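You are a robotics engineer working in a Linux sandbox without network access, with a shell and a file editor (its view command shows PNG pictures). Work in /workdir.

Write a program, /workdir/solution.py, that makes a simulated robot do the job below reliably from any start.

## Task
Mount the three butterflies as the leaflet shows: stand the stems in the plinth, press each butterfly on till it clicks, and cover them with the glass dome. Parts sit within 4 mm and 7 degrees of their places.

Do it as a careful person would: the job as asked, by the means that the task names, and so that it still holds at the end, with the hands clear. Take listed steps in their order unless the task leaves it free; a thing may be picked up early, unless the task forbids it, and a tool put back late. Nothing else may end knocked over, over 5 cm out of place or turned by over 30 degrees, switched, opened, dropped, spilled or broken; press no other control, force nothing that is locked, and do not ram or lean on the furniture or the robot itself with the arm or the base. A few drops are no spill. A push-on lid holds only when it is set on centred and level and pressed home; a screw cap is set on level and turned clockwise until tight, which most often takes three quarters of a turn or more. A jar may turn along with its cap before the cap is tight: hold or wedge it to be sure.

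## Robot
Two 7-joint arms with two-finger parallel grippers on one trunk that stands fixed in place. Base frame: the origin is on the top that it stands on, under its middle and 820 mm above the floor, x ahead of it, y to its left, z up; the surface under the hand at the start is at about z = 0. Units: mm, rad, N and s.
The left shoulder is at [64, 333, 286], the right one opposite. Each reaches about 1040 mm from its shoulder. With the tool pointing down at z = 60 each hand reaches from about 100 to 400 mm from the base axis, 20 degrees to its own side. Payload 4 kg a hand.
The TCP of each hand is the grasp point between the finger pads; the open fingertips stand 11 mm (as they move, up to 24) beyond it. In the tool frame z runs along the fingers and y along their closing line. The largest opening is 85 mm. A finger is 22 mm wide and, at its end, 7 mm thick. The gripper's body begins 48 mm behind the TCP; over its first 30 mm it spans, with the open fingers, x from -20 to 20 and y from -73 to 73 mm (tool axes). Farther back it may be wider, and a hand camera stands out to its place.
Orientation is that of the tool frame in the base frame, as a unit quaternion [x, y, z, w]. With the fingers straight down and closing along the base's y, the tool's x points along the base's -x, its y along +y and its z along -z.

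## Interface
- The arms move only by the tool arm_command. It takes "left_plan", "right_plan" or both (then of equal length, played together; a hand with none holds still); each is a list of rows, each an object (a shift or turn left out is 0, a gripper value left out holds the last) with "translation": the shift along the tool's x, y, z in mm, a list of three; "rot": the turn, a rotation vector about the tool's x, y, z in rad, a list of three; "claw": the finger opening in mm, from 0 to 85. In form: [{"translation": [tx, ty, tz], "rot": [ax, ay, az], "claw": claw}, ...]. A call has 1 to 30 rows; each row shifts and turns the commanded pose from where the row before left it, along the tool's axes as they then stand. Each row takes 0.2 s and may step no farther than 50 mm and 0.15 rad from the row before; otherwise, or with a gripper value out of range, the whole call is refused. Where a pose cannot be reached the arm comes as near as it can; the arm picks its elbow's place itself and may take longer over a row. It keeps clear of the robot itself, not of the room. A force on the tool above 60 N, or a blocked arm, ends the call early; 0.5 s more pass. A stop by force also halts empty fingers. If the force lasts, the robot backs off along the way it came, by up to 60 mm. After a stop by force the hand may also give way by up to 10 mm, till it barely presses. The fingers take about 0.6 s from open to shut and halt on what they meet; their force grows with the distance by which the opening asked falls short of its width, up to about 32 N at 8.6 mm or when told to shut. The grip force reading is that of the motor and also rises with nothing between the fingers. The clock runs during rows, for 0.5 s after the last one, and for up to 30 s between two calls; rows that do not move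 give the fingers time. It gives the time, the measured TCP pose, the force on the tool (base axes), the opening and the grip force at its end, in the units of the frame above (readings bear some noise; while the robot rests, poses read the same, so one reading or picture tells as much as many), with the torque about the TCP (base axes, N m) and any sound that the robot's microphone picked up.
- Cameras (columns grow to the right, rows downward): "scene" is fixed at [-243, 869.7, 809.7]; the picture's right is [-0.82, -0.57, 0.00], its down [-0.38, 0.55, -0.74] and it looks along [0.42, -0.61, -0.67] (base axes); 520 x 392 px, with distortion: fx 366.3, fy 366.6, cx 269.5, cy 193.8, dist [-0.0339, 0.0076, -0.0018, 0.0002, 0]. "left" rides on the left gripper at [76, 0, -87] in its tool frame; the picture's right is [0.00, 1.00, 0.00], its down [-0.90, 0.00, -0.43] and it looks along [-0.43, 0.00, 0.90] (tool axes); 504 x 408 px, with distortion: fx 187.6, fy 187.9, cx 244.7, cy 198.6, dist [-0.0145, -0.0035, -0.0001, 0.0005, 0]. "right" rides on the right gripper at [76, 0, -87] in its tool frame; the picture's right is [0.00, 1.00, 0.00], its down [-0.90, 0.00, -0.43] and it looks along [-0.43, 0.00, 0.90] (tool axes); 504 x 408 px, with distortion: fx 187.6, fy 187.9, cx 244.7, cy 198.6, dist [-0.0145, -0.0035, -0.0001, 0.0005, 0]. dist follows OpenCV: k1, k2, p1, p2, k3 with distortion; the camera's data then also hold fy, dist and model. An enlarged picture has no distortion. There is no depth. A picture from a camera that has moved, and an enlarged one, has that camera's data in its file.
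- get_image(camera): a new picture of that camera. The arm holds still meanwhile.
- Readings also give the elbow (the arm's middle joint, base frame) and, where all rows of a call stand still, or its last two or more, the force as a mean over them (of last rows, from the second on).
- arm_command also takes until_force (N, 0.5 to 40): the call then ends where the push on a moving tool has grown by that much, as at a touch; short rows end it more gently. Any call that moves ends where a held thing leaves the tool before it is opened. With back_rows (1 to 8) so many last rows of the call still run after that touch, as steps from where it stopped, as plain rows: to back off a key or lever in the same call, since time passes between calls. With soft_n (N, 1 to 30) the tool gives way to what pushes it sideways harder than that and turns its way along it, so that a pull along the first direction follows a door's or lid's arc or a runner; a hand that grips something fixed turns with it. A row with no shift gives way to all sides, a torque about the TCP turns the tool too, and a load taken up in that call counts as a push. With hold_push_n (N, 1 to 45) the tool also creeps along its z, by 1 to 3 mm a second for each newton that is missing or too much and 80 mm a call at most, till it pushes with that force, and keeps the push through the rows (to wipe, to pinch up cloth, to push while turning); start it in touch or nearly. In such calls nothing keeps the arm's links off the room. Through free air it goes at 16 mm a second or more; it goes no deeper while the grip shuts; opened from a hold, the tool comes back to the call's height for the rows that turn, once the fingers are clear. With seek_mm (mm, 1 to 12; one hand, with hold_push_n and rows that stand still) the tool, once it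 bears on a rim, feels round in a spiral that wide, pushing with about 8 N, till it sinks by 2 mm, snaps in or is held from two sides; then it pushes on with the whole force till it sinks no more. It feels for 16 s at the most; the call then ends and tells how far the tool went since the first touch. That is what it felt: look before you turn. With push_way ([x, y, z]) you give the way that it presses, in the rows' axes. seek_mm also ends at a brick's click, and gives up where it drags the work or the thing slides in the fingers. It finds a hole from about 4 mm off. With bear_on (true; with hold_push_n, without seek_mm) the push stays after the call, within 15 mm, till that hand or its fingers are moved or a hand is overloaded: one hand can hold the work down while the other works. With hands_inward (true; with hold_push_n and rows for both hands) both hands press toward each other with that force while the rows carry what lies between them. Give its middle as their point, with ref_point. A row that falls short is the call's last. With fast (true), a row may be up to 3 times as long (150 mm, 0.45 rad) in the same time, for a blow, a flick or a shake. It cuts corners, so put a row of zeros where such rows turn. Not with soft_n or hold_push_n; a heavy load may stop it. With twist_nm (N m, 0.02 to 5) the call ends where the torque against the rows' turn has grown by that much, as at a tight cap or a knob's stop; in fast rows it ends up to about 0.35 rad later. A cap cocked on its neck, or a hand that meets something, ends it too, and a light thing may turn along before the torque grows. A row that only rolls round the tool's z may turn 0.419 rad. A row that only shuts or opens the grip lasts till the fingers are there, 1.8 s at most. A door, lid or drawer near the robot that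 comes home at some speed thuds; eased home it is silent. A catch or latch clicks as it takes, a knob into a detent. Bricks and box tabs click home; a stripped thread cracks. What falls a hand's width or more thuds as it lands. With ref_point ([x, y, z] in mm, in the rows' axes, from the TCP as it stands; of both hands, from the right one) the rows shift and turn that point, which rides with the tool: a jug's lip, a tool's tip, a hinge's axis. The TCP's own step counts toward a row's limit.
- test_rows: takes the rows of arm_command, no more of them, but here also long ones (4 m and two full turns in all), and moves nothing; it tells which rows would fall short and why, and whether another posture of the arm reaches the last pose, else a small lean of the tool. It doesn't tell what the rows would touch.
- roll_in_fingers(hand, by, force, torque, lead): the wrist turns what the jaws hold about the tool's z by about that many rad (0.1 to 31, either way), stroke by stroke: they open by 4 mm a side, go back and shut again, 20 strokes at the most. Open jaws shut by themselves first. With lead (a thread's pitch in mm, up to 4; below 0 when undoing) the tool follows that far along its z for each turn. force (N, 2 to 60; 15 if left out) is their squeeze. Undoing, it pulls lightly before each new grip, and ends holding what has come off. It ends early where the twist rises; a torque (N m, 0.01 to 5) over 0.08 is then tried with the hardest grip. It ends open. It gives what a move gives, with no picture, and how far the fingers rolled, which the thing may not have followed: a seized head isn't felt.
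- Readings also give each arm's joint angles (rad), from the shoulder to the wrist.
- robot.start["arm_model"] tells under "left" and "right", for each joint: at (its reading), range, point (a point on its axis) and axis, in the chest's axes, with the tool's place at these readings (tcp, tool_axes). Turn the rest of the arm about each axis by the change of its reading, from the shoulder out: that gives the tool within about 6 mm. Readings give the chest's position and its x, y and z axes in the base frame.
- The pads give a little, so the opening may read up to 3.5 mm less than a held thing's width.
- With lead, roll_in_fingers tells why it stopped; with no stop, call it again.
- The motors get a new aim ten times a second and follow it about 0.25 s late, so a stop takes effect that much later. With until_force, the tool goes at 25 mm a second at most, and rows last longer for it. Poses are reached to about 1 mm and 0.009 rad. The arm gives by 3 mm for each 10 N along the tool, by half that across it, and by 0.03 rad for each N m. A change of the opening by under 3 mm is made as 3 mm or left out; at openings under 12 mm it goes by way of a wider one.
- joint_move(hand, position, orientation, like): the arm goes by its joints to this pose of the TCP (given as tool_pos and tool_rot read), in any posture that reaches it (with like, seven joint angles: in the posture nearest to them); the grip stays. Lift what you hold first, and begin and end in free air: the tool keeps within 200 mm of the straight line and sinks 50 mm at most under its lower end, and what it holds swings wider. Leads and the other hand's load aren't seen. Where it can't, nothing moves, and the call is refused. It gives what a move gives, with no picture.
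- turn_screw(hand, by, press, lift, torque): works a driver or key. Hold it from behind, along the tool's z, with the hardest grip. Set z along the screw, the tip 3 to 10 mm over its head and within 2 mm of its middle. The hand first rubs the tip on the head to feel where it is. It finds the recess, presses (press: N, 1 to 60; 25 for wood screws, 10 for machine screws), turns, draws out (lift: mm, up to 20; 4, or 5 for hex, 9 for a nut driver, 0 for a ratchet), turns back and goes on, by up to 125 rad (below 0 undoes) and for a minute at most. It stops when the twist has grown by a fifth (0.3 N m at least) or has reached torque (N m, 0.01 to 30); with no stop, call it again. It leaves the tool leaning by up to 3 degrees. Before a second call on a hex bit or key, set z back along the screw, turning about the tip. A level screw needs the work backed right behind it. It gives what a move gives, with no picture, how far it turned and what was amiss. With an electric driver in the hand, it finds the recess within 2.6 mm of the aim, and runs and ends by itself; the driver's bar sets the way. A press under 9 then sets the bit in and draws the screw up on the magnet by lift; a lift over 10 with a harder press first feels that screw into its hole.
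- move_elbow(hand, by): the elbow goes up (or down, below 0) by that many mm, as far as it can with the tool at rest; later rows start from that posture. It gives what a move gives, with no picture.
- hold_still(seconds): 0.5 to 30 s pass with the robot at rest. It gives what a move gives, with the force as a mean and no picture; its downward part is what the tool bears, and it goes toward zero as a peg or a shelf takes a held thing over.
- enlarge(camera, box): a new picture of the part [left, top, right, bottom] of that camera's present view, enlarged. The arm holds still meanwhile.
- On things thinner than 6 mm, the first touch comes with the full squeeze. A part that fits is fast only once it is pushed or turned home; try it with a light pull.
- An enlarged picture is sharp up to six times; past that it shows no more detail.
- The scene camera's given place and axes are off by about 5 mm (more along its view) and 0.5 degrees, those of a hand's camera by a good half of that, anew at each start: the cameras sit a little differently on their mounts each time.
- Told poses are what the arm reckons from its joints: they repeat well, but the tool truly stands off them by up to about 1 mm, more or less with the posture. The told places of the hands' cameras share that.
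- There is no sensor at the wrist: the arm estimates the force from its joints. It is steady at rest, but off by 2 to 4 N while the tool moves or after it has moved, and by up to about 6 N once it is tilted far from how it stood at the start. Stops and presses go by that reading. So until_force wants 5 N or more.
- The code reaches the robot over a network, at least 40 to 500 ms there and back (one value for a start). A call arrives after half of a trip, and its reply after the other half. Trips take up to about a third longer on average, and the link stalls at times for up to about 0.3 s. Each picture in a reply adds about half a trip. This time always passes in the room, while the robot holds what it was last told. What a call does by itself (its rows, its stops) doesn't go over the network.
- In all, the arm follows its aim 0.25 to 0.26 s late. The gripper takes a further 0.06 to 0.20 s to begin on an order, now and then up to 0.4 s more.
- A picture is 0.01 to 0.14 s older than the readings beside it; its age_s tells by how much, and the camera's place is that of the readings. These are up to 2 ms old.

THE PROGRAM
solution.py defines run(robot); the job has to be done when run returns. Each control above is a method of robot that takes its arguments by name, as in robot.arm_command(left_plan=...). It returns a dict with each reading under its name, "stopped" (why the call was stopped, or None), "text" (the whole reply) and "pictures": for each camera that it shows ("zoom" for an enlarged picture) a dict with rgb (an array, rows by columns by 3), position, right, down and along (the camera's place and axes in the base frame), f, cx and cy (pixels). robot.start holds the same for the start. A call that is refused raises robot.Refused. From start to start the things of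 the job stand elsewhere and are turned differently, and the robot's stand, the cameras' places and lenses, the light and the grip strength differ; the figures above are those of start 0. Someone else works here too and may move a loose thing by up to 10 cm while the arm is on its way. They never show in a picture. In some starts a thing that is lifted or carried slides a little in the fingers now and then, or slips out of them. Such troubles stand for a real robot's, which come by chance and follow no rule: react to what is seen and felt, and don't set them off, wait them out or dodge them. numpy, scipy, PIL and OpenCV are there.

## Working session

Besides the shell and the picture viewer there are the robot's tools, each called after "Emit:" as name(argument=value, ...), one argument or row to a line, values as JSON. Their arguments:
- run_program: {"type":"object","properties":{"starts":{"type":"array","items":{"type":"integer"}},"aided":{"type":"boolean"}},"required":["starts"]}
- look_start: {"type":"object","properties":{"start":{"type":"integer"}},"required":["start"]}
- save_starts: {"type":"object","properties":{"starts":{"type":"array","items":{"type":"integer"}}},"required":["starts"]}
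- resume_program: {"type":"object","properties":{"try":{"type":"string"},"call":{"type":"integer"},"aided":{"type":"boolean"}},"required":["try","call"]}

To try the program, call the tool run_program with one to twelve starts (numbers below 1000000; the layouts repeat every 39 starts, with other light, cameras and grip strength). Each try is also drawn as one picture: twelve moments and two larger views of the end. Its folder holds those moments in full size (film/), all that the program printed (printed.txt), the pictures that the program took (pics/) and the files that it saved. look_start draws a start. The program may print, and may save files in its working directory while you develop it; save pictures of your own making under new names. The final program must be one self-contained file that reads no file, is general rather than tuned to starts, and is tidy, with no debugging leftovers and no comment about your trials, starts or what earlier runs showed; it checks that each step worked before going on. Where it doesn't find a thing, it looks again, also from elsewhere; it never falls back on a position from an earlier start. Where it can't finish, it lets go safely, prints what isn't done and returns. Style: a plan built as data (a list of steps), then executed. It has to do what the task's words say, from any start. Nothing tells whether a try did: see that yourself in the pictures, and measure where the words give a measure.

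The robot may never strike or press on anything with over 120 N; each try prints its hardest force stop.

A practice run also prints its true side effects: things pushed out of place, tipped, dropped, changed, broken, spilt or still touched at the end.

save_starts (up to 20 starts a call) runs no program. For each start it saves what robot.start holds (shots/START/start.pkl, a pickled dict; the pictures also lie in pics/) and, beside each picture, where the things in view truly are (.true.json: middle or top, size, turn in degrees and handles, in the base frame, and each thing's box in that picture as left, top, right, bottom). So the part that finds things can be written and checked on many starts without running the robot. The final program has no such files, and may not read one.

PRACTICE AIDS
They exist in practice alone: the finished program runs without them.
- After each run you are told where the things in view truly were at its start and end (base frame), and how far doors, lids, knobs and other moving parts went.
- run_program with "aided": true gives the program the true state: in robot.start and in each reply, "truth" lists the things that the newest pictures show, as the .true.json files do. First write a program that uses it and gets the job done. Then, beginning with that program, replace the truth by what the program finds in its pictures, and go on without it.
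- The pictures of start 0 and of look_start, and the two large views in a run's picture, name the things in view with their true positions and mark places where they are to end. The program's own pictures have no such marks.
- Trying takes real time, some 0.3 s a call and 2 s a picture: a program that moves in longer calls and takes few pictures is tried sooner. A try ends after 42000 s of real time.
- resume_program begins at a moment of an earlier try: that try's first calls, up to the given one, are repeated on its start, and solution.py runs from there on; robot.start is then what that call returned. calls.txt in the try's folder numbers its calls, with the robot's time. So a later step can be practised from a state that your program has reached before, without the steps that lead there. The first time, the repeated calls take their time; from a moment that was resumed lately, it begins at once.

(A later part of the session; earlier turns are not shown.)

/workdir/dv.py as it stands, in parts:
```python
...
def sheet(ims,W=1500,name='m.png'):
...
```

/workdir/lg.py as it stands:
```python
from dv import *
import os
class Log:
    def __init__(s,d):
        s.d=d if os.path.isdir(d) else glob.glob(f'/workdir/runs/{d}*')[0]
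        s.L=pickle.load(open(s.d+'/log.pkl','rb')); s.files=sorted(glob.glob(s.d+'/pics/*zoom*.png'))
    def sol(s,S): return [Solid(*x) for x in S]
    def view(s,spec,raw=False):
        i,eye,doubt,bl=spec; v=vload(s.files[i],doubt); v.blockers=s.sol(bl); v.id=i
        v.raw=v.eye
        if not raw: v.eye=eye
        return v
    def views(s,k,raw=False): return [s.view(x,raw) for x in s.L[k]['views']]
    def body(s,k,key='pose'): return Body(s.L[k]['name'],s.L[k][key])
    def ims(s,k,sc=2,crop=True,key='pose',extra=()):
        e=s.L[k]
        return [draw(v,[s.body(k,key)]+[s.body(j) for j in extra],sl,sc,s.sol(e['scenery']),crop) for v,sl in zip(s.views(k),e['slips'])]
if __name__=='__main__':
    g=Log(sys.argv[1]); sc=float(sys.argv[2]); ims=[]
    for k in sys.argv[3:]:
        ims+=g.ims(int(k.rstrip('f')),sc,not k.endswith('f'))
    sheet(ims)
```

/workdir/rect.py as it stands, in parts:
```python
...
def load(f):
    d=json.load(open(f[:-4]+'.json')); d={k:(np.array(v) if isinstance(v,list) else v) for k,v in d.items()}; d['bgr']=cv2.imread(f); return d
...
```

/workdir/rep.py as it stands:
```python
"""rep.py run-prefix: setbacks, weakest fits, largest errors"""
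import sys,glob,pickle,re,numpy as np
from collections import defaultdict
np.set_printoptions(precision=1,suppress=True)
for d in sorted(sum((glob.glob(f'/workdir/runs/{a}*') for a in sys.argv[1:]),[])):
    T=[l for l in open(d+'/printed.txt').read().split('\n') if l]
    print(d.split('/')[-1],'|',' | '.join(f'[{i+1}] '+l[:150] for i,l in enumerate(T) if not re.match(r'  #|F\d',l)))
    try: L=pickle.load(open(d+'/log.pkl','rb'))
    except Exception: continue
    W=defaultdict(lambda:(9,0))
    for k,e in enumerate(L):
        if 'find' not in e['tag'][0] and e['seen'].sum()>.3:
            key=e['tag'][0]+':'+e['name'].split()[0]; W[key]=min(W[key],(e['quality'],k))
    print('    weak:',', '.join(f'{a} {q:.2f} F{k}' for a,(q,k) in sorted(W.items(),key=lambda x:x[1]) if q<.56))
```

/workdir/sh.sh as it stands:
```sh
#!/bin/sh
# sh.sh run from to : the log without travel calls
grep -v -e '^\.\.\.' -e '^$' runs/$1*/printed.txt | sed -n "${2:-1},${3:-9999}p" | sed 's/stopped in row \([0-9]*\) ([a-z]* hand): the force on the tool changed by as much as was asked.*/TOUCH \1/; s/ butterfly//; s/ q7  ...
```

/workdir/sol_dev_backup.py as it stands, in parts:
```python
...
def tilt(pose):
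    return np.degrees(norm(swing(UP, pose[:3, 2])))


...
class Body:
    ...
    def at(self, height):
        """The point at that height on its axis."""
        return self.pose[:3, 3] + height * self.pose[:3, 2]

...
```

```bash
cd /workdir && ./sh.sh 019_start41 | grep -v -e '  *#' -e glance | tail -40 | cut -c1-170; ls runs/019_start41/pics | tail -30 | grep png; cat dv.py; cat t21.py
```

```text
F243 find_plinth plinth [ 274.5 -306.9 8. ] tilt 0.0 yaw 0.3 q 0.74 sh [0.78 0.7 ] seen [0.58 0.6 ] pics [152, 153] moved 0.0
F250 register plinth [ 274.4 -306.9 8. ] tilt 0.0 yaw 0.1 q 0.79 sh [0.84 0.74] seen [0.59 0.65] pics [154, 155] moved 0.0
F251 review orange [ 263.8 -288.2 79. ] tilt 0.3 yaw 179.9 q 0.72 sh [0.74 0.7 ] seen [1. 1.] pics [154, 155] moved 0.1 err [-0.1 -0.2 0. ] tilt 0
F252 review yellow [ 263.9 -325.3 49.1] tilt 0.5 yaw -0.3 q 0.76 sh [0.79 0.75] seen [0.55 1. ] pics [154, 155] moved 0.1 err [ 0.1 -0.4 0.1] tilt 0
F253 review short stem [ 263.9 -325.2 14.1] tilt 0.3 yaw 0.1 q 0.69 sh [0.82 0.63] seen [0.22 0.55] pics [154, 155] moved 0.2 err [-0.1 -0.3 -0.4] tilt 0
F254 review medium stem [ 263.7 -288.4 14.3] tilt 0.3 yaw 0.1 q 0.81 sh [0.83 0.79] seen [0.63 0.64] pics [154, 155] moved 0.6 err [-0.3 -1.2 -0.2] tilt 0
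F255 review long stem [ 295.9 -306.7 14.1] tilt 0.3 yaw 0.1 q 0.80 sh [0.81 0.78] seen [0.88 0.92] pics [154, 155] moved 0.6 err [ 0.1 -0.5 -0.4] tilt 0
F256 find dome [291.9 -83.7 7.9] tilt 0.2 yaw 0.0 q 0.83 sh [0.82 0.84] seen [1. 0.76] pics [156, 157] moved 0.2 err [ 0.1 -0.5 -0.6] tilt 0
F257 find blue [ 217. -409.7 15. ] tilt 98.9 yaw 172.1 q 0.73 sh [0.8 0.67] seen [1. 0.98] pics [162, 163] moved 0.4 err [-0.6 -1.7 -1.4] tilt 99
Setback: neither hand can get at the blue
F258 find board [ 274.6 -251. 0.5] tilt 0.0 yaw -0.2 q 0.93 sh [0.95 0.92] seen [0.97 0.96] pics [166, 167] moved 0.1
F259 find_plinth plinth [ 274.3 -306.9 8. ] tilt 0.0 yaw 0.2 q 0.79 sh [0.83 0.75] seen [0.6 0.65] pics [168, 169] moved 0.1
F266 find_plinth plinth [ 274.3 -306.9 8. ] tilt 0.0 yaw 0.3 q 0.73 sh [0.77 0.7 ] seen [0.6 0.66] pics [168, 169] moved 0.0
F267 find_plinth plinth [ 274.3 -306.9 8. ] tilt 0.0 yaw 0.1 q 0.79 sh [0.83 0.75] seen [0.59 0.65] pics [168, 169] moved 0.0
F268 find_plinth plinth [ 274.3 -306.9 8. ] tilt 0.0 yaw 0.5 q 0.74 sh [0.78 0.7 ] seen [0.57 0.6 ] pics [168, 169] moved 0.0
F275 register plinth [ 274.4 -307. 8. ] tilt 0.0 yaw 0.3 q 0.80 sh [0.85 0.76] seen [0.57 0.63] pics [170, 171] moved 0.1
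F276 review orange [ 263.7 -288.3 79. ] tilt 0.3 yaw 179.9 q 0.73 sh [0.76 0.69] seen [1. 1.] pics [170, 171] moved 0.1 err [-0.2 -0.2 -0. ] tilt 0
F277 review yellow [ 263.8 -325.4 49.1] tilt 0.4 yaw -0.3 q 0.75 sh [0.77 0.74] seen [0.53 1. ] pics [170, 171] moved 0.1 err [ 0. -0.4 0.1] tilt 0
F278 review short stem [ 263.9 -325.3 14.1] tilt 0.4 yaw 0.3 q 0.71 sh [0.79 0.68] seen [0.21 0.55] pics [170, 171] moved 0.3 err [-0.2 -0.4 -0.4] tilt 0
F279 review medium stem [ 263.6 -288.4 14.2] tilt 0.3 yaw 0.3 q 0.80 sh [0.8 0.8] seen [0.63 0.63] pics [170, 171] moved 0.6 err [-0.4 -1.2 -0.3] tilt 0
F280 review long stem [ 295.8 -306.8 14.1] tilt 0.3 yaw 0.3 q 0.79 sh [0.81 0.78] seen [0.88 0.92] pics [170, 171] moved 0.6 err [-0. -0.6 -0.4] tilt 0
F281 find dome [291.8 -83.8 7.9] tilt 0.2 yaw 0.0 q 0.82 sh [0.82 0.83] seen [1. 0.71] pics [172, 173] moved 0.1 err [ 0. -0.6 -0.6] tilt 0
F282 find blue [ 216.8 -409.8 15. ] tilt 98.9 yaw 172.0 q 0.75 sh [0.8 0.69] seen [1. 0.97] pics [178, 179] moved 0.2 err [-0.7 -1.8 -1.4] tilt 99
Setback: neither hand can get at the blue
F283 find board [ 274.7 -251. 0.5] tilt 0.0 yaw -0.2 q 0.93 sh [0.95 0.91] seen [0.97 0.96] pics [182, 183] moved 0.1
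F284 find_plinth plinth [ 274.4 -307. 8. ] tilt 0.0 yaw 0.2 q 0.79 sh [0.84 0.74] seen [0.59 0.65] pics [184, 185] moved 0.1
F291 find_plinth plinth [ 274.4 -307. 8. ] tilt 0.0 yaw 0.4 q 0.73 sh [0.78 0.69] seen [0.61 0.67] pics [184, 185] moved 0.0
F292 find_plinth plinth [ 274.4 -307. 8. ] tilt 0.0 yaw 0.2 q 0.78 sh [0.84 0.73] seen [0.6 0.65] pics [184, 185] moved 0.0
F293 find_plinth plinth [ 274.4 -307. 8. ] tilt 0.0 yaw 0.2 q 0.74 sh [0.8 0.69] seen [0.59 0.62] pics [184, 185] moved 0.0
F300 register plinth [ 274.4 -307.1 8. ] tilt 0.0 yaw 0.3 q 0.80 sh [0.85 0.74] seen [0.59 0.65] pics [186, 187] moved 0.1
F301 review orange [ 263.8 -288.4 79. ] tilt 0.4 yaw 179.9 q 0.73 sh [0.75 0.7 ] seen [1. 1.] pics [186, 187] moved 0.1 err [-0.1 -0.4 0. ] tilt 0
F302 review yellow [ 263.9 -325.5 49.1] tilt 0.5 yaw -0.3 q 0.76 sh [0.77 0.75] seen [0.53 1. ] pics [186, 187] moved 0.0 err [ 0.1 -0.6 0.1] tilt 0
F303 review short stem [ 263.9 -325.3 14.1] tilt 0.4 yaw 0.3 q 0.69 sh [0.81 0.65] seen [0.21 0.55] pics [186, 187] moved 0.3 err [-0.1 -0.5 -0.4] tilt 0
F304 review medium stem [ 263.6 -288.5 14.3] tilt 0.3 yaw 0.3 q 0.80 sh [0.82 0.77] seen [0.63 0.64] pics [186, 187] moved 0.6 err [-0.3 -1.3 -0.2] tilt 0
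F305 review long stem [ 295.9 -306.8 14.1] tilt 0.2 yaw 0.3 q 0.81 sh [0.84 0.79] seen [0.88 0.92] pics [186, 187] moved 0.6 err [ 0.1 -0.7 -0.4] tilt 0
F306 find dome [292. -83.8 7.8] tilt 0.2 yaw 0.0 q 0.83 sh [0.82 0.84] seen [1. 0.73] pics [188, 189] moved 0.2 err [ 0.2 -0.6 -0.7] tilt 0
F307 find blue [ 217. -409.9 14.8] tilt 98.9 yaw 172.1 q 0.73 sh [0.79 0.66] seen [1. 0.97] pics [194, 195] moved 0.3 err [-0.5 -1.9 -1.6] tilt 99
Setback: neither hand can get at the blue
Not mounted: blue, dome
cpu 142 pics 196
386_zoom.png
387_zoom.png
388_zoom.png
389_zoom.png
390_zoom.png
391_zoom.png
392_zoom.png
393_zoom.png
394_zoom.png
395_zoom.png
396_zoom.png
397_zoom.png
398_zoom.png
399_zoom.png
400_zoom.png
import glob,json,pickle,time,sys
exec(''.join(open(f).read() for f in sorted(glob.glob('/workdir/src/[1-8]*.py'))))
def vload(f,doubt=0.5):
    p=json.load(open(f[:-4]+'.json')); p['rgb']=cv2.imread(f)[...,::-1]; return View(p,eye_of(p),[],doubt)
def draw(view,bodies,slip=None,sc=2,scenery=(),crop=False,solids=()):
    v=copy(view)
    if slip is not None: v.eye=view.eye@twist(slip)
    im=cv2.resize(np.uint8(np.clip(view.rgb[...,::-1]*255,0,255)),None,fx=sc,fy=sc,interpolation=cv2.INTER_CUBIC)
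    allp=[]
    for b in bodies:
        P,al,ac,w=outline(b,v.eye[:3,3]); sh=v.shows(P,scenery); uv=(v.pixels(P)+.5)*sc-.5
        for q,s in zip(uv,sh):
            if abs(q).max()<5000: cv2.circle(im,tuple(int(round(t*16)) for t in q),16,(255,0,255) if s else (255,255,0),-1,cv2.LINE_AA,4)
        allp.append(uv)
    for s in solids:
        if s.is_round:
            a=np.linspace(0,2*np.pi,25); L=[np.c_[s.half[0]*np.cos(a),s.half[0]*np.sin(a),0*a+z*s.half[2]] for z in (-1,1)]
        else:
            L=[np.array([[1,1,z],[1,-1,z],[-1,-1,z],[-1,1,z],[1,1,z]])*s.half for z in (-1,1)]+[np.array([[x,y,-1],[x,y,1]])*s.half for x in(-1,1) for y in (-1,1)]
        for l in L:
            P=carry(s.frame,l)
            if (((P-v.eye[:3,3])@v.eye[:3,2])>5).all(): cv2.polylines(im,[np.int32((v.pixels(P)+.5)*sc)],False,(0,255,0),1)
    if crop and allp:
        a=np.vstack(allp); lo=np.maximum(a.min(0)-25,0).astype(int); hi=(a.max(0)+25).astype(int); c=im[lo[1]:max(hi[1],0),lo[0]:max(hi[0],0)]
        if c.size: im=c
    return im
def sheet(ims,W=1500,name='m.png'):
    rows=[];cur=[];w=0
    for i in ims:
        if w+i.shape[1]>W and cur: rows.append(cur);cur=[];w=0
        cur.append(i);w+=i.shape[1]+3
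    rows.append(cur)
    R=[np.hstack([np.pad(i,((0,max(j.shape[0] for j in r)-i.shape[0]+3),(0,3),(0,0))) for i in r]) for r in rows]
    M=max(r.shape[1] for r in R)
    cv2.imwrite('/workdir/'+name,np.vstack([np.pad(r,((0,0),(0,M-r.shape[1]),(0,0))) for r in R]))
def desc(b): return f"{b.name} {np.round(b.pose[:3,3],2)} z{np.round(b.pose[:3,2],3)} tilt {tilt(b.pose):.1f} yaw {np.degrees(np.arctan2(-b.pose[0,1],b.pose[1,1])):.1f}"
np.set_printoptions(precision=2,suppress=True,linewidth=160)
def rectify(view,frame,ra,rb,s=14,grid=2,slip=None):
    """frame: y right, z up, plane x=0"""
    v=copy(view)
    if slip is not None: v.eye=view.eye@twist(slip)
    A=np.arange(ra[0],ra[1],1/s);Bv=np.arange(rb[1],rb[0],-1/s)
    P=frame[:3,3]+A[None,:,None]*frame[:3,1]+Bv[:,None,None]*frame[:3,2]
    im=np.uint8(np.clip(cv2.remap(v.rgb[...,::-1].copy(),np.float32(v.pixels(P)),None,cv2.INTER_CUBIC),0,1)**.8*255); ov=im.copy()
    for t in range(int(np.ceil(ra[0]/grid))*grid,ra[1],grid):
        x=int(round((t-ra[0])*s)); cv2.line(ov,(x,0),(x,im.shape[0]),(255,255,0),1)
        for o in (im,ov): cv2.putText(o,str(t),(x+1,10),0,.33,(0,0,255))
    for t in range(int(np.ceil(rb[0]/grid))*grid,rb[1],grid):
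        y=int(round((rb[1]-t)*s)); cv2.line(ov,(0,y),(im.shape[1],y),(255,255,0),1)
        for o in (im,ov): cv2.putText(o,str(t),(0,y-1),0,.33,(0,0,255))
    return cv2.addWeighted(im,.75,ov,.25,0)
from mock import *
_l=let_go
def lg(bench,hand):
    b=hand.held
    if not STEP_OF[b.name].place(bench).at(0).round().tolist()==b.at(0).round().tolist(): print('  let go',hand.side,b.name,(inv(bench.board)@b.pose)[:3,3],b.pose[:3,2].round(2),b.pose[:3,0].round(2))
    _l(bench,hand)
G['let_go']=lg
_b=best_pick
def bp(bench,step,body,*w):
    r=_b(bench,step,body,*w)
    if 'butter' in body.name: print('  pick',sys._getframe(1).f_code.co_name,body.name,(inv(bench.board)@body.pose)[:3,3],round(tilt(body.pose)),w,round(r[0],1),r[1].side,r[3].width,(inv(body.pose)@r[2])[:3,2].round(2))
    return r
G['best_pick']=bp
for k in sys.argv[1:]: trial(int(k))
```

```bash
cd /workdir && python3 - <<'EOF'
from lg import *
g=Log('019_start41')
ims=[cv2.imread(g.files[i]) for i in (162,163,178,179)]
ims=[cv2.resize(i,None,fx=1.3,fy=1.3) for i in ims]
sheet(ims,1400)
EOF
```

```text
(no output)
```

View /workdir/m.png

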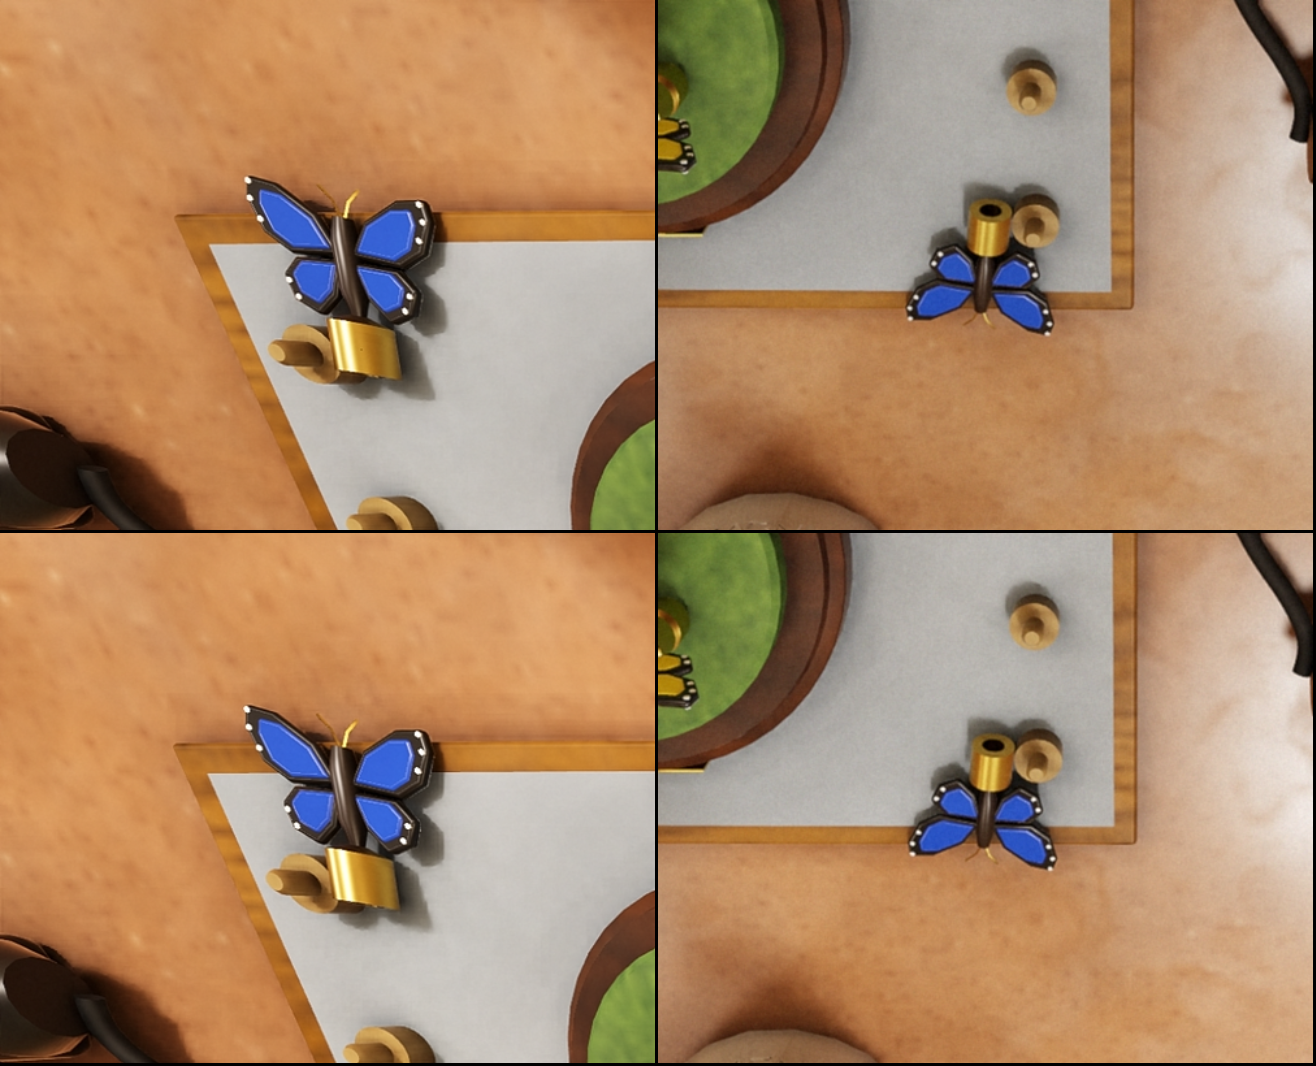

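```bash
cd /workdir && for d in runs/01[5-9]*; do n=$(grep -c 'gap 4[0-9]\.[0-9]' $d/printed.txt); [ $n -gt 0 ] && echo $d $n $(grep -c Setback $d/printed.txt); done; grep -h -B8 -A6 -m1 'gap 4[0-9]\.[0-9]' runs/018_start16/printed.txt | cut -c1-170; python3 rep.py 018 019 | cut -c1-400
```

```text
runs/017_start14 5 12
runs/018_start5 4 0
runs/019_start47 4 1
runs/019_start54 3 0
018_start16 | [379] The butterflies are mounted and covered. | [380] cpu 133 pics 147
    weak: review:yellow 0.54 F188, review:short 0.56 F207
018_start31 | [348] The butterflies are mounted and covered. | [349] cpu 127 pics 138
    weak: review:blue 0.55 F195
018_start32 | [22] Setback: cannot find the dome | [303] Setback: the yellow butterfly does not sit right | [414] The butterflies are mounted and covered. | [415] cpu 188 pics 161
    weak: review:short 0.48 F294, review:blue 0.53 F291
018_start5 | [324] The butterflies are mounted and covered. | [325] cpu 98 pics 127
    weak: review:short 0.52 F173
019_start40 | [412] Setback: the orange butterfly does not slide into place | [441] Setback: the left hand finds no place to watch from | [468] Setback: the left hand finds no place to watch from | [495] Setback: the left hand finds no place to watch from | [530] Setback: the left hand finds no place to watch from | [557] Setback: the left hand finds no place to watch from | [584] Setback: the lef
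    weak: 
019_start41 | [244] Setback: neither hand can get at the blue butterfly | [265] Setback: neither hand can get at the blue butterfly | [285] Setback: neither hand can get at the blue butterfly | [305] Setback: neither hand can get at the blue butterfly | [325] Setback: neither hand can get at the blue butterfly | [345] Setback: neither hand can get at the blue butterfly | [365] Setback: neither han
    weak: 
019_start43 | [321] The butterflies are mounted and covered. | [322] cpu 88 pics 123
    weak: review:short 0.42 F167, review:blue 0.55 F164
019_start45 | [353] The butterflies are mounted and covered. | [354] cpu 128 pics 130
    weak: review:blue 0.53 F190, review:short 0.54 F193
019_start46 | [78] Setback: cannot find the short stem | [126] Setback: cannot find the short stem | [232] Setback: the short stem is not where it was | [274] Setback: cannot find the short stem | [326] Setback: cannot find the short stem | [359] Setback: the short stem is not where it was | [392] Setback: the short stem is not where it was | [397] Not mounted: short stem, yellow butterfly, orange
    weak: take:short 0.22 F486
019_start47 | [295] Setback: stopped in row 7 (right hand): the held thing left the tool; the commanded pose is now the measured one | [369] The butterflies are mounted and covered. | [370] cpu 168 pics 147
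    weak: review:blue 0.53 F198, review:medium 0.54 F202
019_start48 | [350] The butterflies are mounted and covered. | [351] cpu 151 pics 130
    weak: 
019_start49 | [25] Setback: cannot find the dome | [370] The butterflies are mounted and covered. | [371] cpu 167 pics 146
    weak: review:short 0.44 F246, review:orange 0.55 F244
019_start50 | [139] Setback: the short stem is not where it was | [164] Setback: the short stem is not where it was | [189] Setback: the short stem is not where it was | [214] Setback: the short stem is not where it was | [239] Setback: the short stem is not where it was | [264] Setback: the short stem is not where it was | [289] Setback: the short stem is not where it was | [294] Not mounted: sho
    weak: take:short 0.28 F173
019_start54 | [337] The butterflies are mounted and covered. | [338] cpu 132 pics 125
    weak: review:short 0.39 F186
```

```bash
cd /workdir && for r in 018_start5 019_start47 019_start54; do echo $r; ./sh.sh $r | grep -B6 -A12 -m1 'gap 4[0-9]\.[0-9]' | grep -v glance| cut -c1-150; done; ./sh.sh 018_start32 280 305 | cut -c1-170
```

```text
018_start5
 #219 r rows 30 [209.2, -466.9, 118.1] F[-2.2, 2.1, 0.3] gap 50.7 
 #220 r rows 1 [206.8, -474.6, 116.8] F[0.7, 1.5, -0.6] gap 50.7 
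 #221 r rows 2 [208.3, -473.6, 76.4] F[-0.1, 1.0, 0.7] gap 50.7 
F143 take blue [ 194.7 -415.8 22.5] tilt 108.4 yaw -72.7 q 0.82 sh [0.92 0.76] seen [0.54 1. ] pics [100, 101] moved 0.7 err [-0.4 0.5 0.6] tilt 109
 #224 r rows 2 [207.0, -469.3, 62.8] F[-1.4, 1.8, 0.5] gap 50.7 
 #225 r rows 9 uf10 [205.7, -453.7, 30.4] F[-1.4, 2.1, -0.8] gap 50.7 
 #226 r rows 1 [205.6, -454.0, 30.7] F[-1.4, 2.0, -0.8] gap 45.9 
 #227 r rows 4 [205.4, -453.5, 54.0] F[-1.6, 2.6, -1.4] gap 45.9 
 #228 r rows 4 [206.2, -453.1, 144.1] F[-0.7, 1.4, -2.4] gap 45.9 
 #229 r rows 29 [330.0, -99.8, 257.3] F[-0.2, 0.8, 1.0] gap 45.9 
 #230 l rows 1 [295.5, 180.0, 319.9] F[2.0, 0.4, -1.4] gap 15.2 
 #231 l rows 11 [346.9, -43.4, 271.4] F[-1.4, 2.2, -1.2] gap 15.2 
F144 take blue [ 312.4 -113.1 223.1] tilt 60.5 yaw 62.3 q 0.80 sh [0.79 0.81] seen [1. 0.99] pics [102, 103] moved 0.9 err [-1.4 -0.6 -0. ] tilt 60
 #234 l rows 2 [342.1, -55.3, 263.5] F[-0.7, 2.0, -1.1] gap 15.2 
 #235 l rows 9 uf10 [330.1, -80.9, 243.2] F[-0.2, 2.5, -1.7] gap 15.2 
 #236 l rows 1 [329.5, -82.5, 244.8] F[-1.8, 1.8, -1.9] gap 15.2 
 #237 l rows 1 [329.5, -82.3, 244.4] F[-2.7, 2.0, -1.7] gap 4.8 
 #238 r rows 1 [330.1, -100.2, 257.4] F[0.0, 1.1, 1.4] gap 56.2 
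 #239 r rows 5 [329.3, -125.2, 301.2] F[-0.7, 3.0, 0.2] gap 56.2 
019_start47
 #229 l rows 2 [315.4, -209.6, 205.2] F[0.8, -1.6, -1.1] gap 50.8 
 #230 l rows 10 [216.3, -373.2, 77.1] F[0.6, -0.9, 1.1] gap 50.8 
F140 take blue [ 261.1 -353.5 15.7] tilt 97.9 yaw -141.6 q 0.74 sh [0.79 0.68] seen [0.98 0.9 ] pics [98, 99] moved 1.8 err [ 1.3 0.7 -0.4] tilt 99
 #233 l rows 5 [225.3, -374.7, 63.7] F[0.8, 0.1, 1.5] gap 50.8 
 #234 l rows 9 uf10 [225.0, -379.3, 30.7] F[0.0, -0.8, 1.6] gap 50.8 
 #235 l rows 1 [224.5, -380.6, 29.3] F[0.4, -1.0, 0.9] gap 50.8 
 #236 l rows 1 [224.6, -380.4, 30.7] F[0.8, -1.4, 1.7] gap 46.1 
 #237 l rows 4 [224.0, -380.8, 53.6] F[1.4, 0.2, -0.9] gap 46.1 
 #238 l rows 4 [226.0, -371.3, 152.5] F[0.1, -1.0, -0.8] gap 46.1 
 #239 l rows 19 [399.4, 1.4, 259.2] F[0.9, -0.8, -0.7] gap 45.6 
 #240 r rows 1 [323.4, -558.7, 330.6] F[0.1, 1.2, -1.3] gap 14.8 
 #241 r rows 15 [398.3, -49.6, 266.3] F[-1.2, 1.9, -1.9] gap 14.8 
F141 take blue [395.6 26.5 217.3] tilt 57.5 yaw -85.6 q 0.79 sh [0.8 0.79] seen [0.98 0.77] pics [100, 101] moved 3.1 err [-0.7 1.1 -0.9] tilt 58
 #244 r rows 4 [401.9, -37.1, 257.4] F[-1.6, 2.1, -0.1] gap 14.8 
 #245 r rows 9 uf10 [398.4, -7.0, 239.7] F[-0.6, 1.4, -0.2] gap 14.8 
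 #246 r rows 1 [398.2, -7.2, 239.2] F[-1.1, 0.6, -0.7] gap 4.8 
 #247 l rows 1 [399.4, 1.1, 259.2] F[1.2, -0.9, -0.9] gap 56.4 
 #248 l rows 5 [398.9, 36.0, 294.4] F[1.0, -0.8, -1.4] gap 56.4 
 #249 l rows 21 [347.6, 231.8, 320.2] F[1.5, -1.6, 0.0] gap 56.4 
019_start54
 #191 l rows 1 [293.8, 180.3, 319.7] F[0.8, -1.0, 1.1] gap 50.7 
 #193 l rows 16 [375.9, -311.3, 77.2] F[1.3, 0.9, 1.0] gap 50.7 
F141 take orange [ 342.1 -312. 16.2] tilt 102.5 yaw 4.8 q 0.81 sh [0.8 0.82] seen [1. 0.75] pics [86, 87] moved 1.0 err [-1.5 -0.1 -0.6] tilt 103
 #196 l rows 2 [377.4, -309.9, 58.9] F[0.3, -0.6, 1.3] gap 50.7 
 #197 l rows 9 uf10 [383.7, -309.1, 26.7] F[0.8, 0.3, 2.2] gap 50.7 
 #198 l rows 1 [383.6, -309.1, 27.0] F[0.9, 0.2, 2.6] gap 46.0 
 #199 l rows 4 [383.3, -309.2, 49.9] F[1.5, -0.2, 1.0] gap 46.0 
 #200 l rows 29 [328.7, 1.1, 259.5] F[-0.9, -0.2, 0.6] gap 46.0 
 #201 r rows 1 [276.1, -610.2, 329.8] F[-1.1, 0.5, 1.3] gap 15.1 
 #202 r rows 17 [341.1, -53.5, 258.5] F[0.1, -2.9, -1.8] gap 15.1 
F142 take orange [327.4 29. 228.4] tilt 69.6 yaw -89.3 q 0.82 sh [0.81 0.85] seen [0.98 0.46] pics [88, 89] moved 2.3 err [-0.4 -0.6 0.1] tilt 70
 #205 r rows 2 [339.0, -41.8, 254.4] F[0.4, -3.0, -0.9] gap 15.1 
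 #206 r rows 9 uf10 [331.3, -9.7, 243.0] F[0.0, -2.8, -0.6] gap 15.1 
 #207 r rows 1 [331.4, -9.9, 243.0] F[-0.7, -2.2, -0.8] gap 5.2 
 #208 l rows 1 [328.8, 0.7, 259.7] F[-0.9, -0.4, 0.8] gap 56.4 
 #209 l rows 5 [329.0, 36.7, 294.3] F[-1.3, -0.8, 1.1] gap 56.4 
 #210 l rows 21 [293.6, 179.2, 321.3] F[0.4, -0.2, 1.5] gap 56.4 
 #211 l rows 1 [293.7, 179.1, 321.2] F[0.2, -0.2, 1.5] gap 85.3 
F228 glance plinth [ 274.5 -306.6 8.2] tilt 0.1 yaw 0.2 q 0.85 sh [0.85] seen [0.66] pics [112] moved 0.5 err [-0.5 -0.6 0.2] tilt 0
 #254 l rows 14 [387.0, -243.5, 134.4] F[-0.3, 0.2, -1.7] gap 84.8 
F229 glance dome [209.8 -67.3 6.5] tilt 6.1 yaw -0.3 q 0.77 sh [0.77] seen [0.77] pics [114] moved 0.4 err [ 1.2 -0.5 0.5] tilt 6
 #257 l rows 19 [357.1, -74.7, 157.3] F[0.1, -1.5, -1.0] gap 84.8 
F230 register plinth [ 274.8 -306.5 8.1] tilt 0.0 yaw 0.8 q 0.75 sh [0.7 0.76 0.8 ] seen [0.68 0.58 0.65] pics [113, 115, 116] moved 0.4 err [-0.2 -0.5 0.1] tilt 0
F231 gauge medium stem [ 263.7 -288.1 14.3] tilt 0.1 yaw 0.8 q 0.70 sh [0.69 0.75 0.65] seen [0.8 0.8 0.88] pics [113, 115, 116] moved 0.5 err [-0.2 -0. -0.2] tilt 0
F232 gauge orange [ 264.4 -287.9 102.8] tilt 0.4 yaw -179.7 q 0.79 sh [0.86 0.78 0.73] seen [0.5 0.56 0.65] pics [113, 115, 116] moved 0.8 err [-0.5 -1. -0.2] tilt 0
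 #260 r rows 2 [263.3, -280.9, 132.9] F[-0.6, -0.7, 0.5] gap 4.8 
 #261 r rows 1 [264.6, -279.1, 133.6] F[-0.7, -1.3, -1.4] gap 4.8 
 #262 r rows 1 [263.0, -280.9, 132.9] F[-0.3, -1.9, -1.4] gap 4.8 
 #263 r rows 1 [263.8, -279.5, 133.9] F[-0.3, -1.1, -1.7] gap 4.8 
 #264 r rows 9 uf7 [263.7, -280.3, 121.4] F[-1.7, -1.2, 0.7] gap 4.8 TOUCH 9
 #265 r rows 1 [263.5, -280.5, 121.2] F[-1.7, -0.4, 6.5] gap 4.8 
 #266 r rows 1 [263.7, -280.8, 119.9] F[-1.4, -1.6, 8.4] gap 4.8 snap
 #267 r rows 2 [263.9, -280.8, 120.0] F[-1.4, -1.8, 2.7] gap 4.8 
 #268 r rows 1 [263.9, -280.8, 120.0] F[-1.6, -1.6, -1.2] gap 16.0 
 #269 r rows 5 [262.9, -262.8, 166.5] F[-0.5, -2.1, -2.1] gap 16.0 
F233 register plinth [ 274.8 -306.8 8.1] tilt 0.0 yaw 0.9 q 0.79 sh [0.77 0.8 ] seen [0.59 0.62] pics [117, 118] moved 0.3 err [-0.2 -0.8 0.1] tilt 0
F234 review orange [ 263.9 -288.5 78.9] tilt 0.2 yaw -179.1 q 0.74 sh [0.75 0.73] seen [1. 1.] pics [117, 118] moved 0.5 err [-0.1 -0.6 -0.1] tilt 0
F235 review yellow [ 264.3 -324.8 48.7] tilt 4.6 yaw 178.1 q 0.68 sh [0.66 0.73] seen [0.69 0.36] pics [117, 118] moved 1.7 err [-0.1 -2.4 -0.4] tilt 0
F236 review short stem [ 264.5 -325.2 14.1] tilt 0.1 yaw 0.9 q 0.78 sh [0.78 0. ] seen [0.3 0. ] pics [117, 118] moved 0.1 err [-0.5 -1.2 -0.4] tilt 0
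F237 review medium stem [ 263.7 -288.5 14.4] tilt 0.8 yaw 0.9 q 0.76 sh [0.77 0.76] seen [0.62 0.65] pics [117, 118] moved 0.6 err [-0.1 -1.1 -0.1] tilt 0
F238 review long stem [ 296.1 -306.5 14.2] tilt 0.2 yaw 0.9 q 0.71 sh [0.53 0.73] seen [0.12 0.85] pics [117, 118] moved 0.4 err [ 0.2 -0.7 -0.3] tilt 0
Setback: the yellow does not sit right
 #272 l rows 9 [356.5, -75.1, 241.5] F[-0.1, -0.5, -3.7] gap 84.8 
 #273 l rows 22 [296.9, 180.1, 319.5] F[-0.3, -0.6, -1.0] gap 84.8 
```

```bash
cd /workdir && cat > t23.py <<'EOF'
from lg import *
for d in sorted(glob.glob('runs/01[89]*')):
    L=pickle.load(open(d+'/log.pkl','rb')); out=[]
    for k,e in enumerate(L):
        if e['tag'][0]=='find' and len(e['shares'])==2 and e['quality']>.45 and e['name'] not in('board',):
            b=Body(e['name'],e['pose']); t=e['truth']
            err=norm(b.at(b.shape.length/2)-t['centre']) if t else -1
            if min(e['seen'])<.45 or min(e['shares'])<.55 or (err>4 and 'butter' not in e['name']):
                out.append(f"   F{k} {e['name'][:12]} {b.at(0).round()} t{tilt(b.pose):.0f} sh {e['shares']} seen {e['seen']} err {err:.0f}")
    print(d); print('\n'.join(out[:14]))
EOF
python3 t23.py
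```

```text
runs/018_start16
   F35 dome [303. -48.   3.] t1 sh [0.68 0.71] seen [0.71 0.33] err 7
   F37 dome [303. -49.   4.] t0 sh [0.84 0.96] seen [0.7  0.33] err 6
   F72 medium stem [ 315. -203.   12.] t0 sh [0.69 0.69] seen [0.9  0.87] err 76
   F73 short stem [ 315. -203.   12.] t1 sh [0.6  0.61] seen [0.87 0.83] err 40
   F92 short stem [ 239. -203.   12.] t0 sh [0.58 0.61] seen [0.88 0.82] err 114
runs/018_start31
   F28 dome [286. -79.   5.] t1 sh [0.63 0.61] seen [0.59 0.47] err 4
   F35 dome [286. -77.   5.] t1 sh [0.64 0.61] seen [0.6  0.48] err 5
   F37 dome [286. -78.   5.] t0 sh [0.85 0.94] seen [0.6  0.32] err 5
   F71 medium stem [ 315. -203.   13.] t1 sh [0.69 0.69] seen [0.9  0.88] err 76
   F72 short stem [ 315. -203.   13.] t1 sh [0.62 0.61] seen [0.87 0.84] err 115
   F74 short stem [ 240. -204.   13.] t1 sh [0.61 0.67] seen [0.89 0.82] err 40
runs/018_start32
   F64 dome [213. -66.   7.] t7 sh [0.78 0.87] seen [1.   0.66] err 4
   F137 medium stem [ 315. -203.   12.] t0 sh [0.63 0.66] seen [0.95 0.87] err 76
   F138 short stem [ 315. -203.   12.] t1 sh [0.58 0.58] seen [0.94 0.83] err 105
   F139 medium stem [ 347. -104.    8.] t1 sh [0.73 0.5 ] seen [1. 1.] err 147
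runs/018_start5
   F28 dome [283. -62.   4.] t1 sh [0.65 0.72] seen [0.66 0.41] err 5
   F35 dome [284. -63.   4.] t1 sh [0.65 0.73] seen [0.65 0.41] err 5
   F37 dome [284. -63.   5.] t0 sh [0.81 0.96] seen [0.63 0.31] err 4
   F72 medium stem [ 277. -203.   12.] t0 sh [0.47 0.48] seen [0.92 0.87] err 38
   F75 medium stem [ 315. -203.   12.] t0 sh [0.69 0.7 ] seen [0.9  0.88] err 76
runs/019_start40
   F28 dome [294. -73.   8.] t1 sh [0.66 0.58] seen [1.   0.76] err 5
   F37 dome [293. -72.   7.] t0 sh [0.79 0.8 ] seen [1.   0.67] err 5
   F72 medium stem [ 315. -203.   13.] t0 sh [0.65 0.72] seen [0.9  0.88] err 76
   F73 short stem [ 315. -203.   13.] t1 sh [0.57 0.66] seen [0.87 0.83] err 32
   F75 short stem [ 240. -203.   13.] t0 sh [0.63 0.65] seen [0.88 0.82] err 108
   F246 dome [290. -67.   7.] t0 sh [0.75 0.  ] seen [1. 0.] err 1
   F272 dome [290. -67.   7.] t0 sh [0.75 0.  ] seen [1. 0.] err 2
   F298 dome [290. -67.   8.] t0 sh [0.79 0.  ] seen [1. 0.] err 1
   F299 blue butterf [ 187. -377.   14.] t89 sh [0.   0.81] seen [0.   0.96] err 1
   F324 dome [290. -68.   8.] t0 sh [0.82 0.  ] seen [1. 0.] err 1
   F325 blue butterf [ 187. -377.   13.] t88 sh [0.   0.82] seen [0.   0.93] err 2
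   F350 dome [290. -67.   8.] t0 sh [0.78 0.  ] seen [1. 0.] err 1
   F351 blue butterf [ 188. -377.   14.] t88 sh [0.77 0.8 ] seen [0.36 1.  ] err 0
   F376 dome [290. -67.   8.] t0 sh [0.79 0.  ] seen [1. 0.] err 0
runs/019_start41
   F28 dome [290. -81.   5.] t1 sh [0.64 0.71] seen [0.57 0.48] err 4
   F30 dome [293. -97.   7.] t7 sh [0.52 0.47] seen [0.82 0.59] err 4
   F31 dome [299. -85.   6.] t2 sh [0.71 0.58] seen [0.79 0.74] err 6
   F36 dome [291. -85.   5.] t1 sh [0.65 0.7 ] seen [0.55 0.46] err 4
   F37 dome [291. -85.   5.] t0 sh [0.85 0.67] seen [0.55 0.35] err 4
   F71 medium stem [ 315. -204.   12.] t1 sh [0.69 0.7 ] seen [0.9  0.88] err 76
   F72 short stem [ 315. -204.   12.] t1 sh [0.59 0.63] seen [0.87 0.83] err 39
   F74 short stem [ 239. -204.   12.] t0 sh [0.61 0.61] seen [0.89 0.82] err 115
runs/019_start43
   F52 medium stem [ 315. -203.   12.] t1 sh [0.6  0.71] seen [0.9  0.88] err 76
   F53 short stem [ 315. -203.   12.] t0 sh [0.52 0.62] seen [0.87 0.84] err 56
   F55 short stem [ 239. -203.   13.] t1 sh [0.59 0.65] seen [0.89 0.82] err 120
runs/019_start45
   F28 dome [223. -75.   6.] t9 sh [0.53 0.59] seen [1.   0.96] err 1
   F35 dome [227. -72.  10.] t9 sh [0.54 0.62] seen [1.   0.97] err 4
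   F37 dome [226. -72.   9.] t8 sh [0.86 0.8 ] seen [1.   0.86] err 4
   F71 long stem [ 239. -202.   13.] t0 sh [0.58 0.6 ] seen [0.92 0.9 ] err 76
   F73 short stem [ 239. -203.   13.] t0 sh [0.64 0.65] seen [0.88 0.82] err 183
   F75 short stem [ 315. -203.   13.] t0 sh [0.57 0.64] seen [0.87 0.83] err 152
runs/019_start46
   F30 dome [358. -83.   7.] t1 sh [0.61 0.55] seen [0.77 0.5 ] err 4
   F71 long stem [ 288. -202.   13.] t1 sh [0.6  0.57] seen [0.92 0.9 ] err 77
   F73 short stem [ 288. -202.   13.] t0 sh [0.65 0.64] seen [0.88 0.82] err 169
   F75 short stem [ 364. -202.   13.] t1 sh [0.65 0.62] seen [0.87 0.84] err 191
   F166 short stem [277. -35.  11.] t1 sh [0.8  0.17] seen [1. 1.] err 10
   F212 blue butterf [ 243. -414.   17.] t101 sh [0.   0.74] seen [0. 1.] err 2
   F213 orange butte [ 347. -420.   15.] t1 sh [0.   0.62] seen [0.   0.78] err 1
   F214 yellow butte [ 305. -420.   16.] t1 sh [0.   0.62] seen [0.   0.87] err 1
   F215 long stem [ 364. -202.   13.] t0 sh [0.  0.8] seen [0. 1.] err 1
   F216 medium stem [ 288. -202.   13.] t0 sh [0.   0.82] seen [0.   0.93] err 1
   F248 short stem [ 269. -414.   10.] t9 sh [0.   0.79] seen [0. 1.] err 378
   F342 short stem [ 400. -445.   14.] t91 sh [0.55 0.41] seen [0.91 1.  ] err 424
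   F343 short stem [ 375. -445.   15.] t93 sh [0.43 0.5 ] seen [0.98 1.  ] err 429
   F399 short stem [ 266. -422.    6.] t3 sh [0.17 0.79] seen [0.82 1.  ] err 388
runs/019_start47
   F71 medium stem [ 327. -152.   12.] t0 sh [0.51 0.47] seen [0.92 0.87] err 38
   F74 medium stem [ 365. -152.   12.] t1 sh [0.67 0.71] seen [0.9  0.87] err 76
runs/019_start48
   F28 dome [302. -73.   8.] t0 sh [0.62 0.53] seen [1.   0.69] err 4
   F37 dome [302. -73.   8.] t0 sh [0.82 0.84] seen [1.   0.65] err 4
   F70 long stem [ 290. -203.   12.] t0 sh [0.6 0.6] seen [0.92 0.9 ] err 75
   F72 short stem [ 290. -203.   12.] t0 sh [0.63 0.66] seen [0.88 0.82] err 40
   F74 short stem [ 366. -202.   12.] t1 sh [0.63 0.64] seen [0.87 0.84] err 112
runs/019_start49
   F29 dome [374. -55.   5.] t8 sh [0.44 0.55] seen [0.6  0.28] err 8
   F30 dome [353. -54.   5.] t1 sh [0.66 0.  ] seen [0.36 0.  ] err 4
   F37 dome [354. -55.   5.] t1 sh [0.86 0.82] seen [0.35 0.07] err 4
   F58 dome [357. -56.   6.] t1 sh [0.8  0.42] seen [0.66 0.49] err 4
   F110 medium stem [ 366. -152.   12.] t2 sh [0.68 0.69] seen [0.94 0.87] err 77
   F111 short stem [ 366. -152.   12.] t2 sh [0.63 0.62] seen [0.93 0.83] err 110
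   F142 short stem [ 290. -153.   12.] t0 sh [0.57 0.6 ] seen [0.9  0.83] err 35
runs/019_start50
   F28 dome [ 206. -114.    5.] t1 sh [0.67 0.63] seen [0.56 0.55] err 7
   F31 dome [ 215. -108.    6.] t2 sh [0.58 0.61] seen [0.81 0.75] err 7
   F36 dome [ 475. -527.    9.] t6 sh [0.5  0.43] seen [0.64 1.  ] err 476
   F37 dome [ 208. -115.    7.] t0 sh [0.8  0.87] seen [0.94 0.79] err 6
   F71 medium stem [ 315. -202.   13.] t0 sh [0.7  0.71] seen [0.9  0.88] err 76
   F72 short stem [ 315. -202.   13.] t0 sh [0.62 0.64] seen [0.87 0.83] err 175
   F74 short stem [ 240. -203.   13.] t1 sh [0.46 0.66] seen [0.88 0.82] err 187
   F92 short stem [304. -27.   9.] t1 sh [0.86 0.26] seen [1. 1.] err 8
   F144 short stem [304. -27.   8.] t1 sh [0.87 0.26] seen [1. 1.] err 8
   F171 short stem [304. -27.   8.] t1 sh [0.86 0.27] seen [1. 1.] err 8
   F198 short stem [305. -27.   8.] t1 sh [0.86 0.28] seen [1. 1.] err 8
   F225 short stem [304. -27.   8.] t1 sh [0.87 0.27] seen [1. 1.] err 8
   F252 short stem [305. -27.   8.] t1 sh [0.86 0.27] seen [1. 1.] err 8
   F279 short stem [304. -27.   8.] t1 sh [0.87 0.25] seen [1. 1.] err 8
runs/019_start54
   F28 dome [218. -40.   6.] t6 sh [0.6  0.54] seen [1.   0.78] err 2
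   F36 dome [218. -40.   6.] t6 sh [0.6  0.54] seen [1.   0.78] err 2
   F71 medium stem [ 314. -203.   13.] t0 sh [0.69 0.71] seen [0.9  0.88] err 75
   F72 short stem [ 314. -203.   13.] t1 sh [0.6  0.61] seen [0.87 0.85] err 110
   F74 short stem [ 239. -204.   13.] t0 sh [0.64 0.67] seen [0.88 0.84] err 140
```

```bash
cd /workdir && python3 - <<'EOF'
import pickle,glob,numpy as np
from numpy.linalg import norm
np.set_printoptions(precision=2,suppress=True)
M=[m+(d,) for d in sorted(glob.glob('runs/019*')) if '40' not in d for m in pickle.load(open(d+'/mov.pkl','rb'))]
print(len(M))
for lo,hi in ((0,.3),(.3,.6),(.6,1),(1,1.5),(1.5,2.5),(2.5,5),(5,11)):
    S=[m for m in M if lo<=norm(m[1])<hi]
    if not S: continue
    c=np.array([m[1] for m in S]); a=np.array([m[2] for m in S])
    print(lo,hi,len(S),'gain',np.percentile((a*c).sum(1)/(c*c).sum(1),[10,50,90]),'err',np.percentile(norm(a-c,axis=1),[10,50,90]))
for m in M[:45]: print(m[0][0],m[3],m[1],m[2])
EOF
```

```text
258
0 0.3 45 gain [nan nan nan] err [0.   0.1  0.89]
0.3 0.6 126 gain [0.13 1.89 3.59] err [0.3  0.69 1.2 ]
0.6 1 54 gain [0.81 1.89 2.55] err [0.52 0.93 1.23]
1 1.5 8 gain [1.02 1.3  2.03] err [0.48 0.75 1.28]
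5 11 25 gain [0.95 1.   1.05] err [0.39 0.68 1.04]
r 74 [-0.27  0.02  0.19] [ 0.   0.1 -0.1]
r 75 [-0.27 -0.04  0.25] [0.1 0.1 0.7]
r 76 [-0.33 -0.1  -0.17] [-0.8 -1.   0. ]
r 77 [ 0.15  0.5  -0.17] [ 0.1  1.5 -0.1]
l 107 [ 0.24  0.03 -0.01] [-0.2 -0.2 -0.3]
l 108 [0.36 0.15 0.17] [ 1.4 -0.1  0.2]
l 109 [-0.48  0.21  0.05] [-1.  -0.1  0.9]
l 110 [ 0.12  0.27 -0.49] [-0.1  0.6 -0.6]
l 142 [0.09 0.09 0.24] [ 0.   0.  -0.1]
l 143 [0.09 0.09 0.3 ] [0.1 0.3 1.3]
l 144 [ 0.03 -0.09 -0.48] [ 0.5  0.4 -1.8]
l 145 [-0.27 -0.33  0.6 ] [-0.1 -0.2  1.3]
r 168 [ 0.42 -0.67  0.21] [ 0.7 -1.4  0.1]
r 180 [-0.52  0.84 -9.37] [-0.8  0.2 -9.3]
r 181 [ 0.17  0.38 -0.04] [0.7 0.6 0. ]
r 216 [ 0.29 -0.43  0.03] [0.1 0.2 0.2]
r 217 [ 0.23 -0.55 -0.09] [ 1.  -0.7 -0.3]
r 218 [-0.37 -0.13  0.09] [-1.  -1.2  0.4]
r 219 [ 0.23  0.59 -0.15] [ 0.2  1.6 -0.1]
l 227 [-0. -0. -0.] [ 0.  -0.7 -0.3]
l 250 [0. 0. 0.] [0. 0. 0.]
r 252 [ 0.  0. -0.] [-0.1  0.   0. ]
l 272 [0. 0. 0.] [-0.7 -0.7  0.2]
r 274 [0. 0. 0.] [0.  0.  0.1]
l 294 [ 0.  0. -0.] [0.  0.1 0.1]
r 296 [ 0.  0. -0.] [0. 0. 0.]
l 316 [0. 0. 0.] [ 0.   0.  -0.1]
r 318 [0. 0. 0.] [0.1 0.  0. ]
l 338 [ 0. -0. -0.] [0. 0. 0.]
r 340 [-0. -0. -0.] [0. 0. 0.]
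l 360 [-0. -0.  0.] [ 0.   0.  -0.1]
r 362 [ 0. -0.  0.] [0.  0.  0.1]
r 73 [-0.56  0.01  0.13] [-1.6 -0.4  0.3]
r 74 [ 0.4   0.25 -0.05] [ 0.6  0.8 -0.3]
r 75 [ 0.04 -0.23  0.13] [0.1 0.1 0. ]
r 76 [-0.02 -0.29  0.13] [ 0. -1.  1.]
l 98 [ 0.25 -0.5   0.74] [-0.3 -0.2  2. ]
l 106 [-0.41  0.33 -0.36] [-0.8  0.1 -0.9]
l 107 [0.07 0.27 0.18] [ 0.   0.2 -0.2]
l 108 [0.07 0.15 0.3 ] [0.2 0.1 0.8]
l 138 [-0.33  0.18  0.82] [-0.8  0.5  1.8]
l 139 [ 0.15 -0.12 -0.26] [ 1.2 -0.8 -0.4]
l 140 [-0.57  0.36 -0.02] [-1.4  0.9  0. ]
l 141 [ 0.27 -0.18 -0.02] [ 0.5 -0.2 -0.2]
r 178 [-0.47  0.4   0.06] [-1.   0.7  0.9]<stdin>:10: RuntimeWarning: invalid value encountered in divide
```

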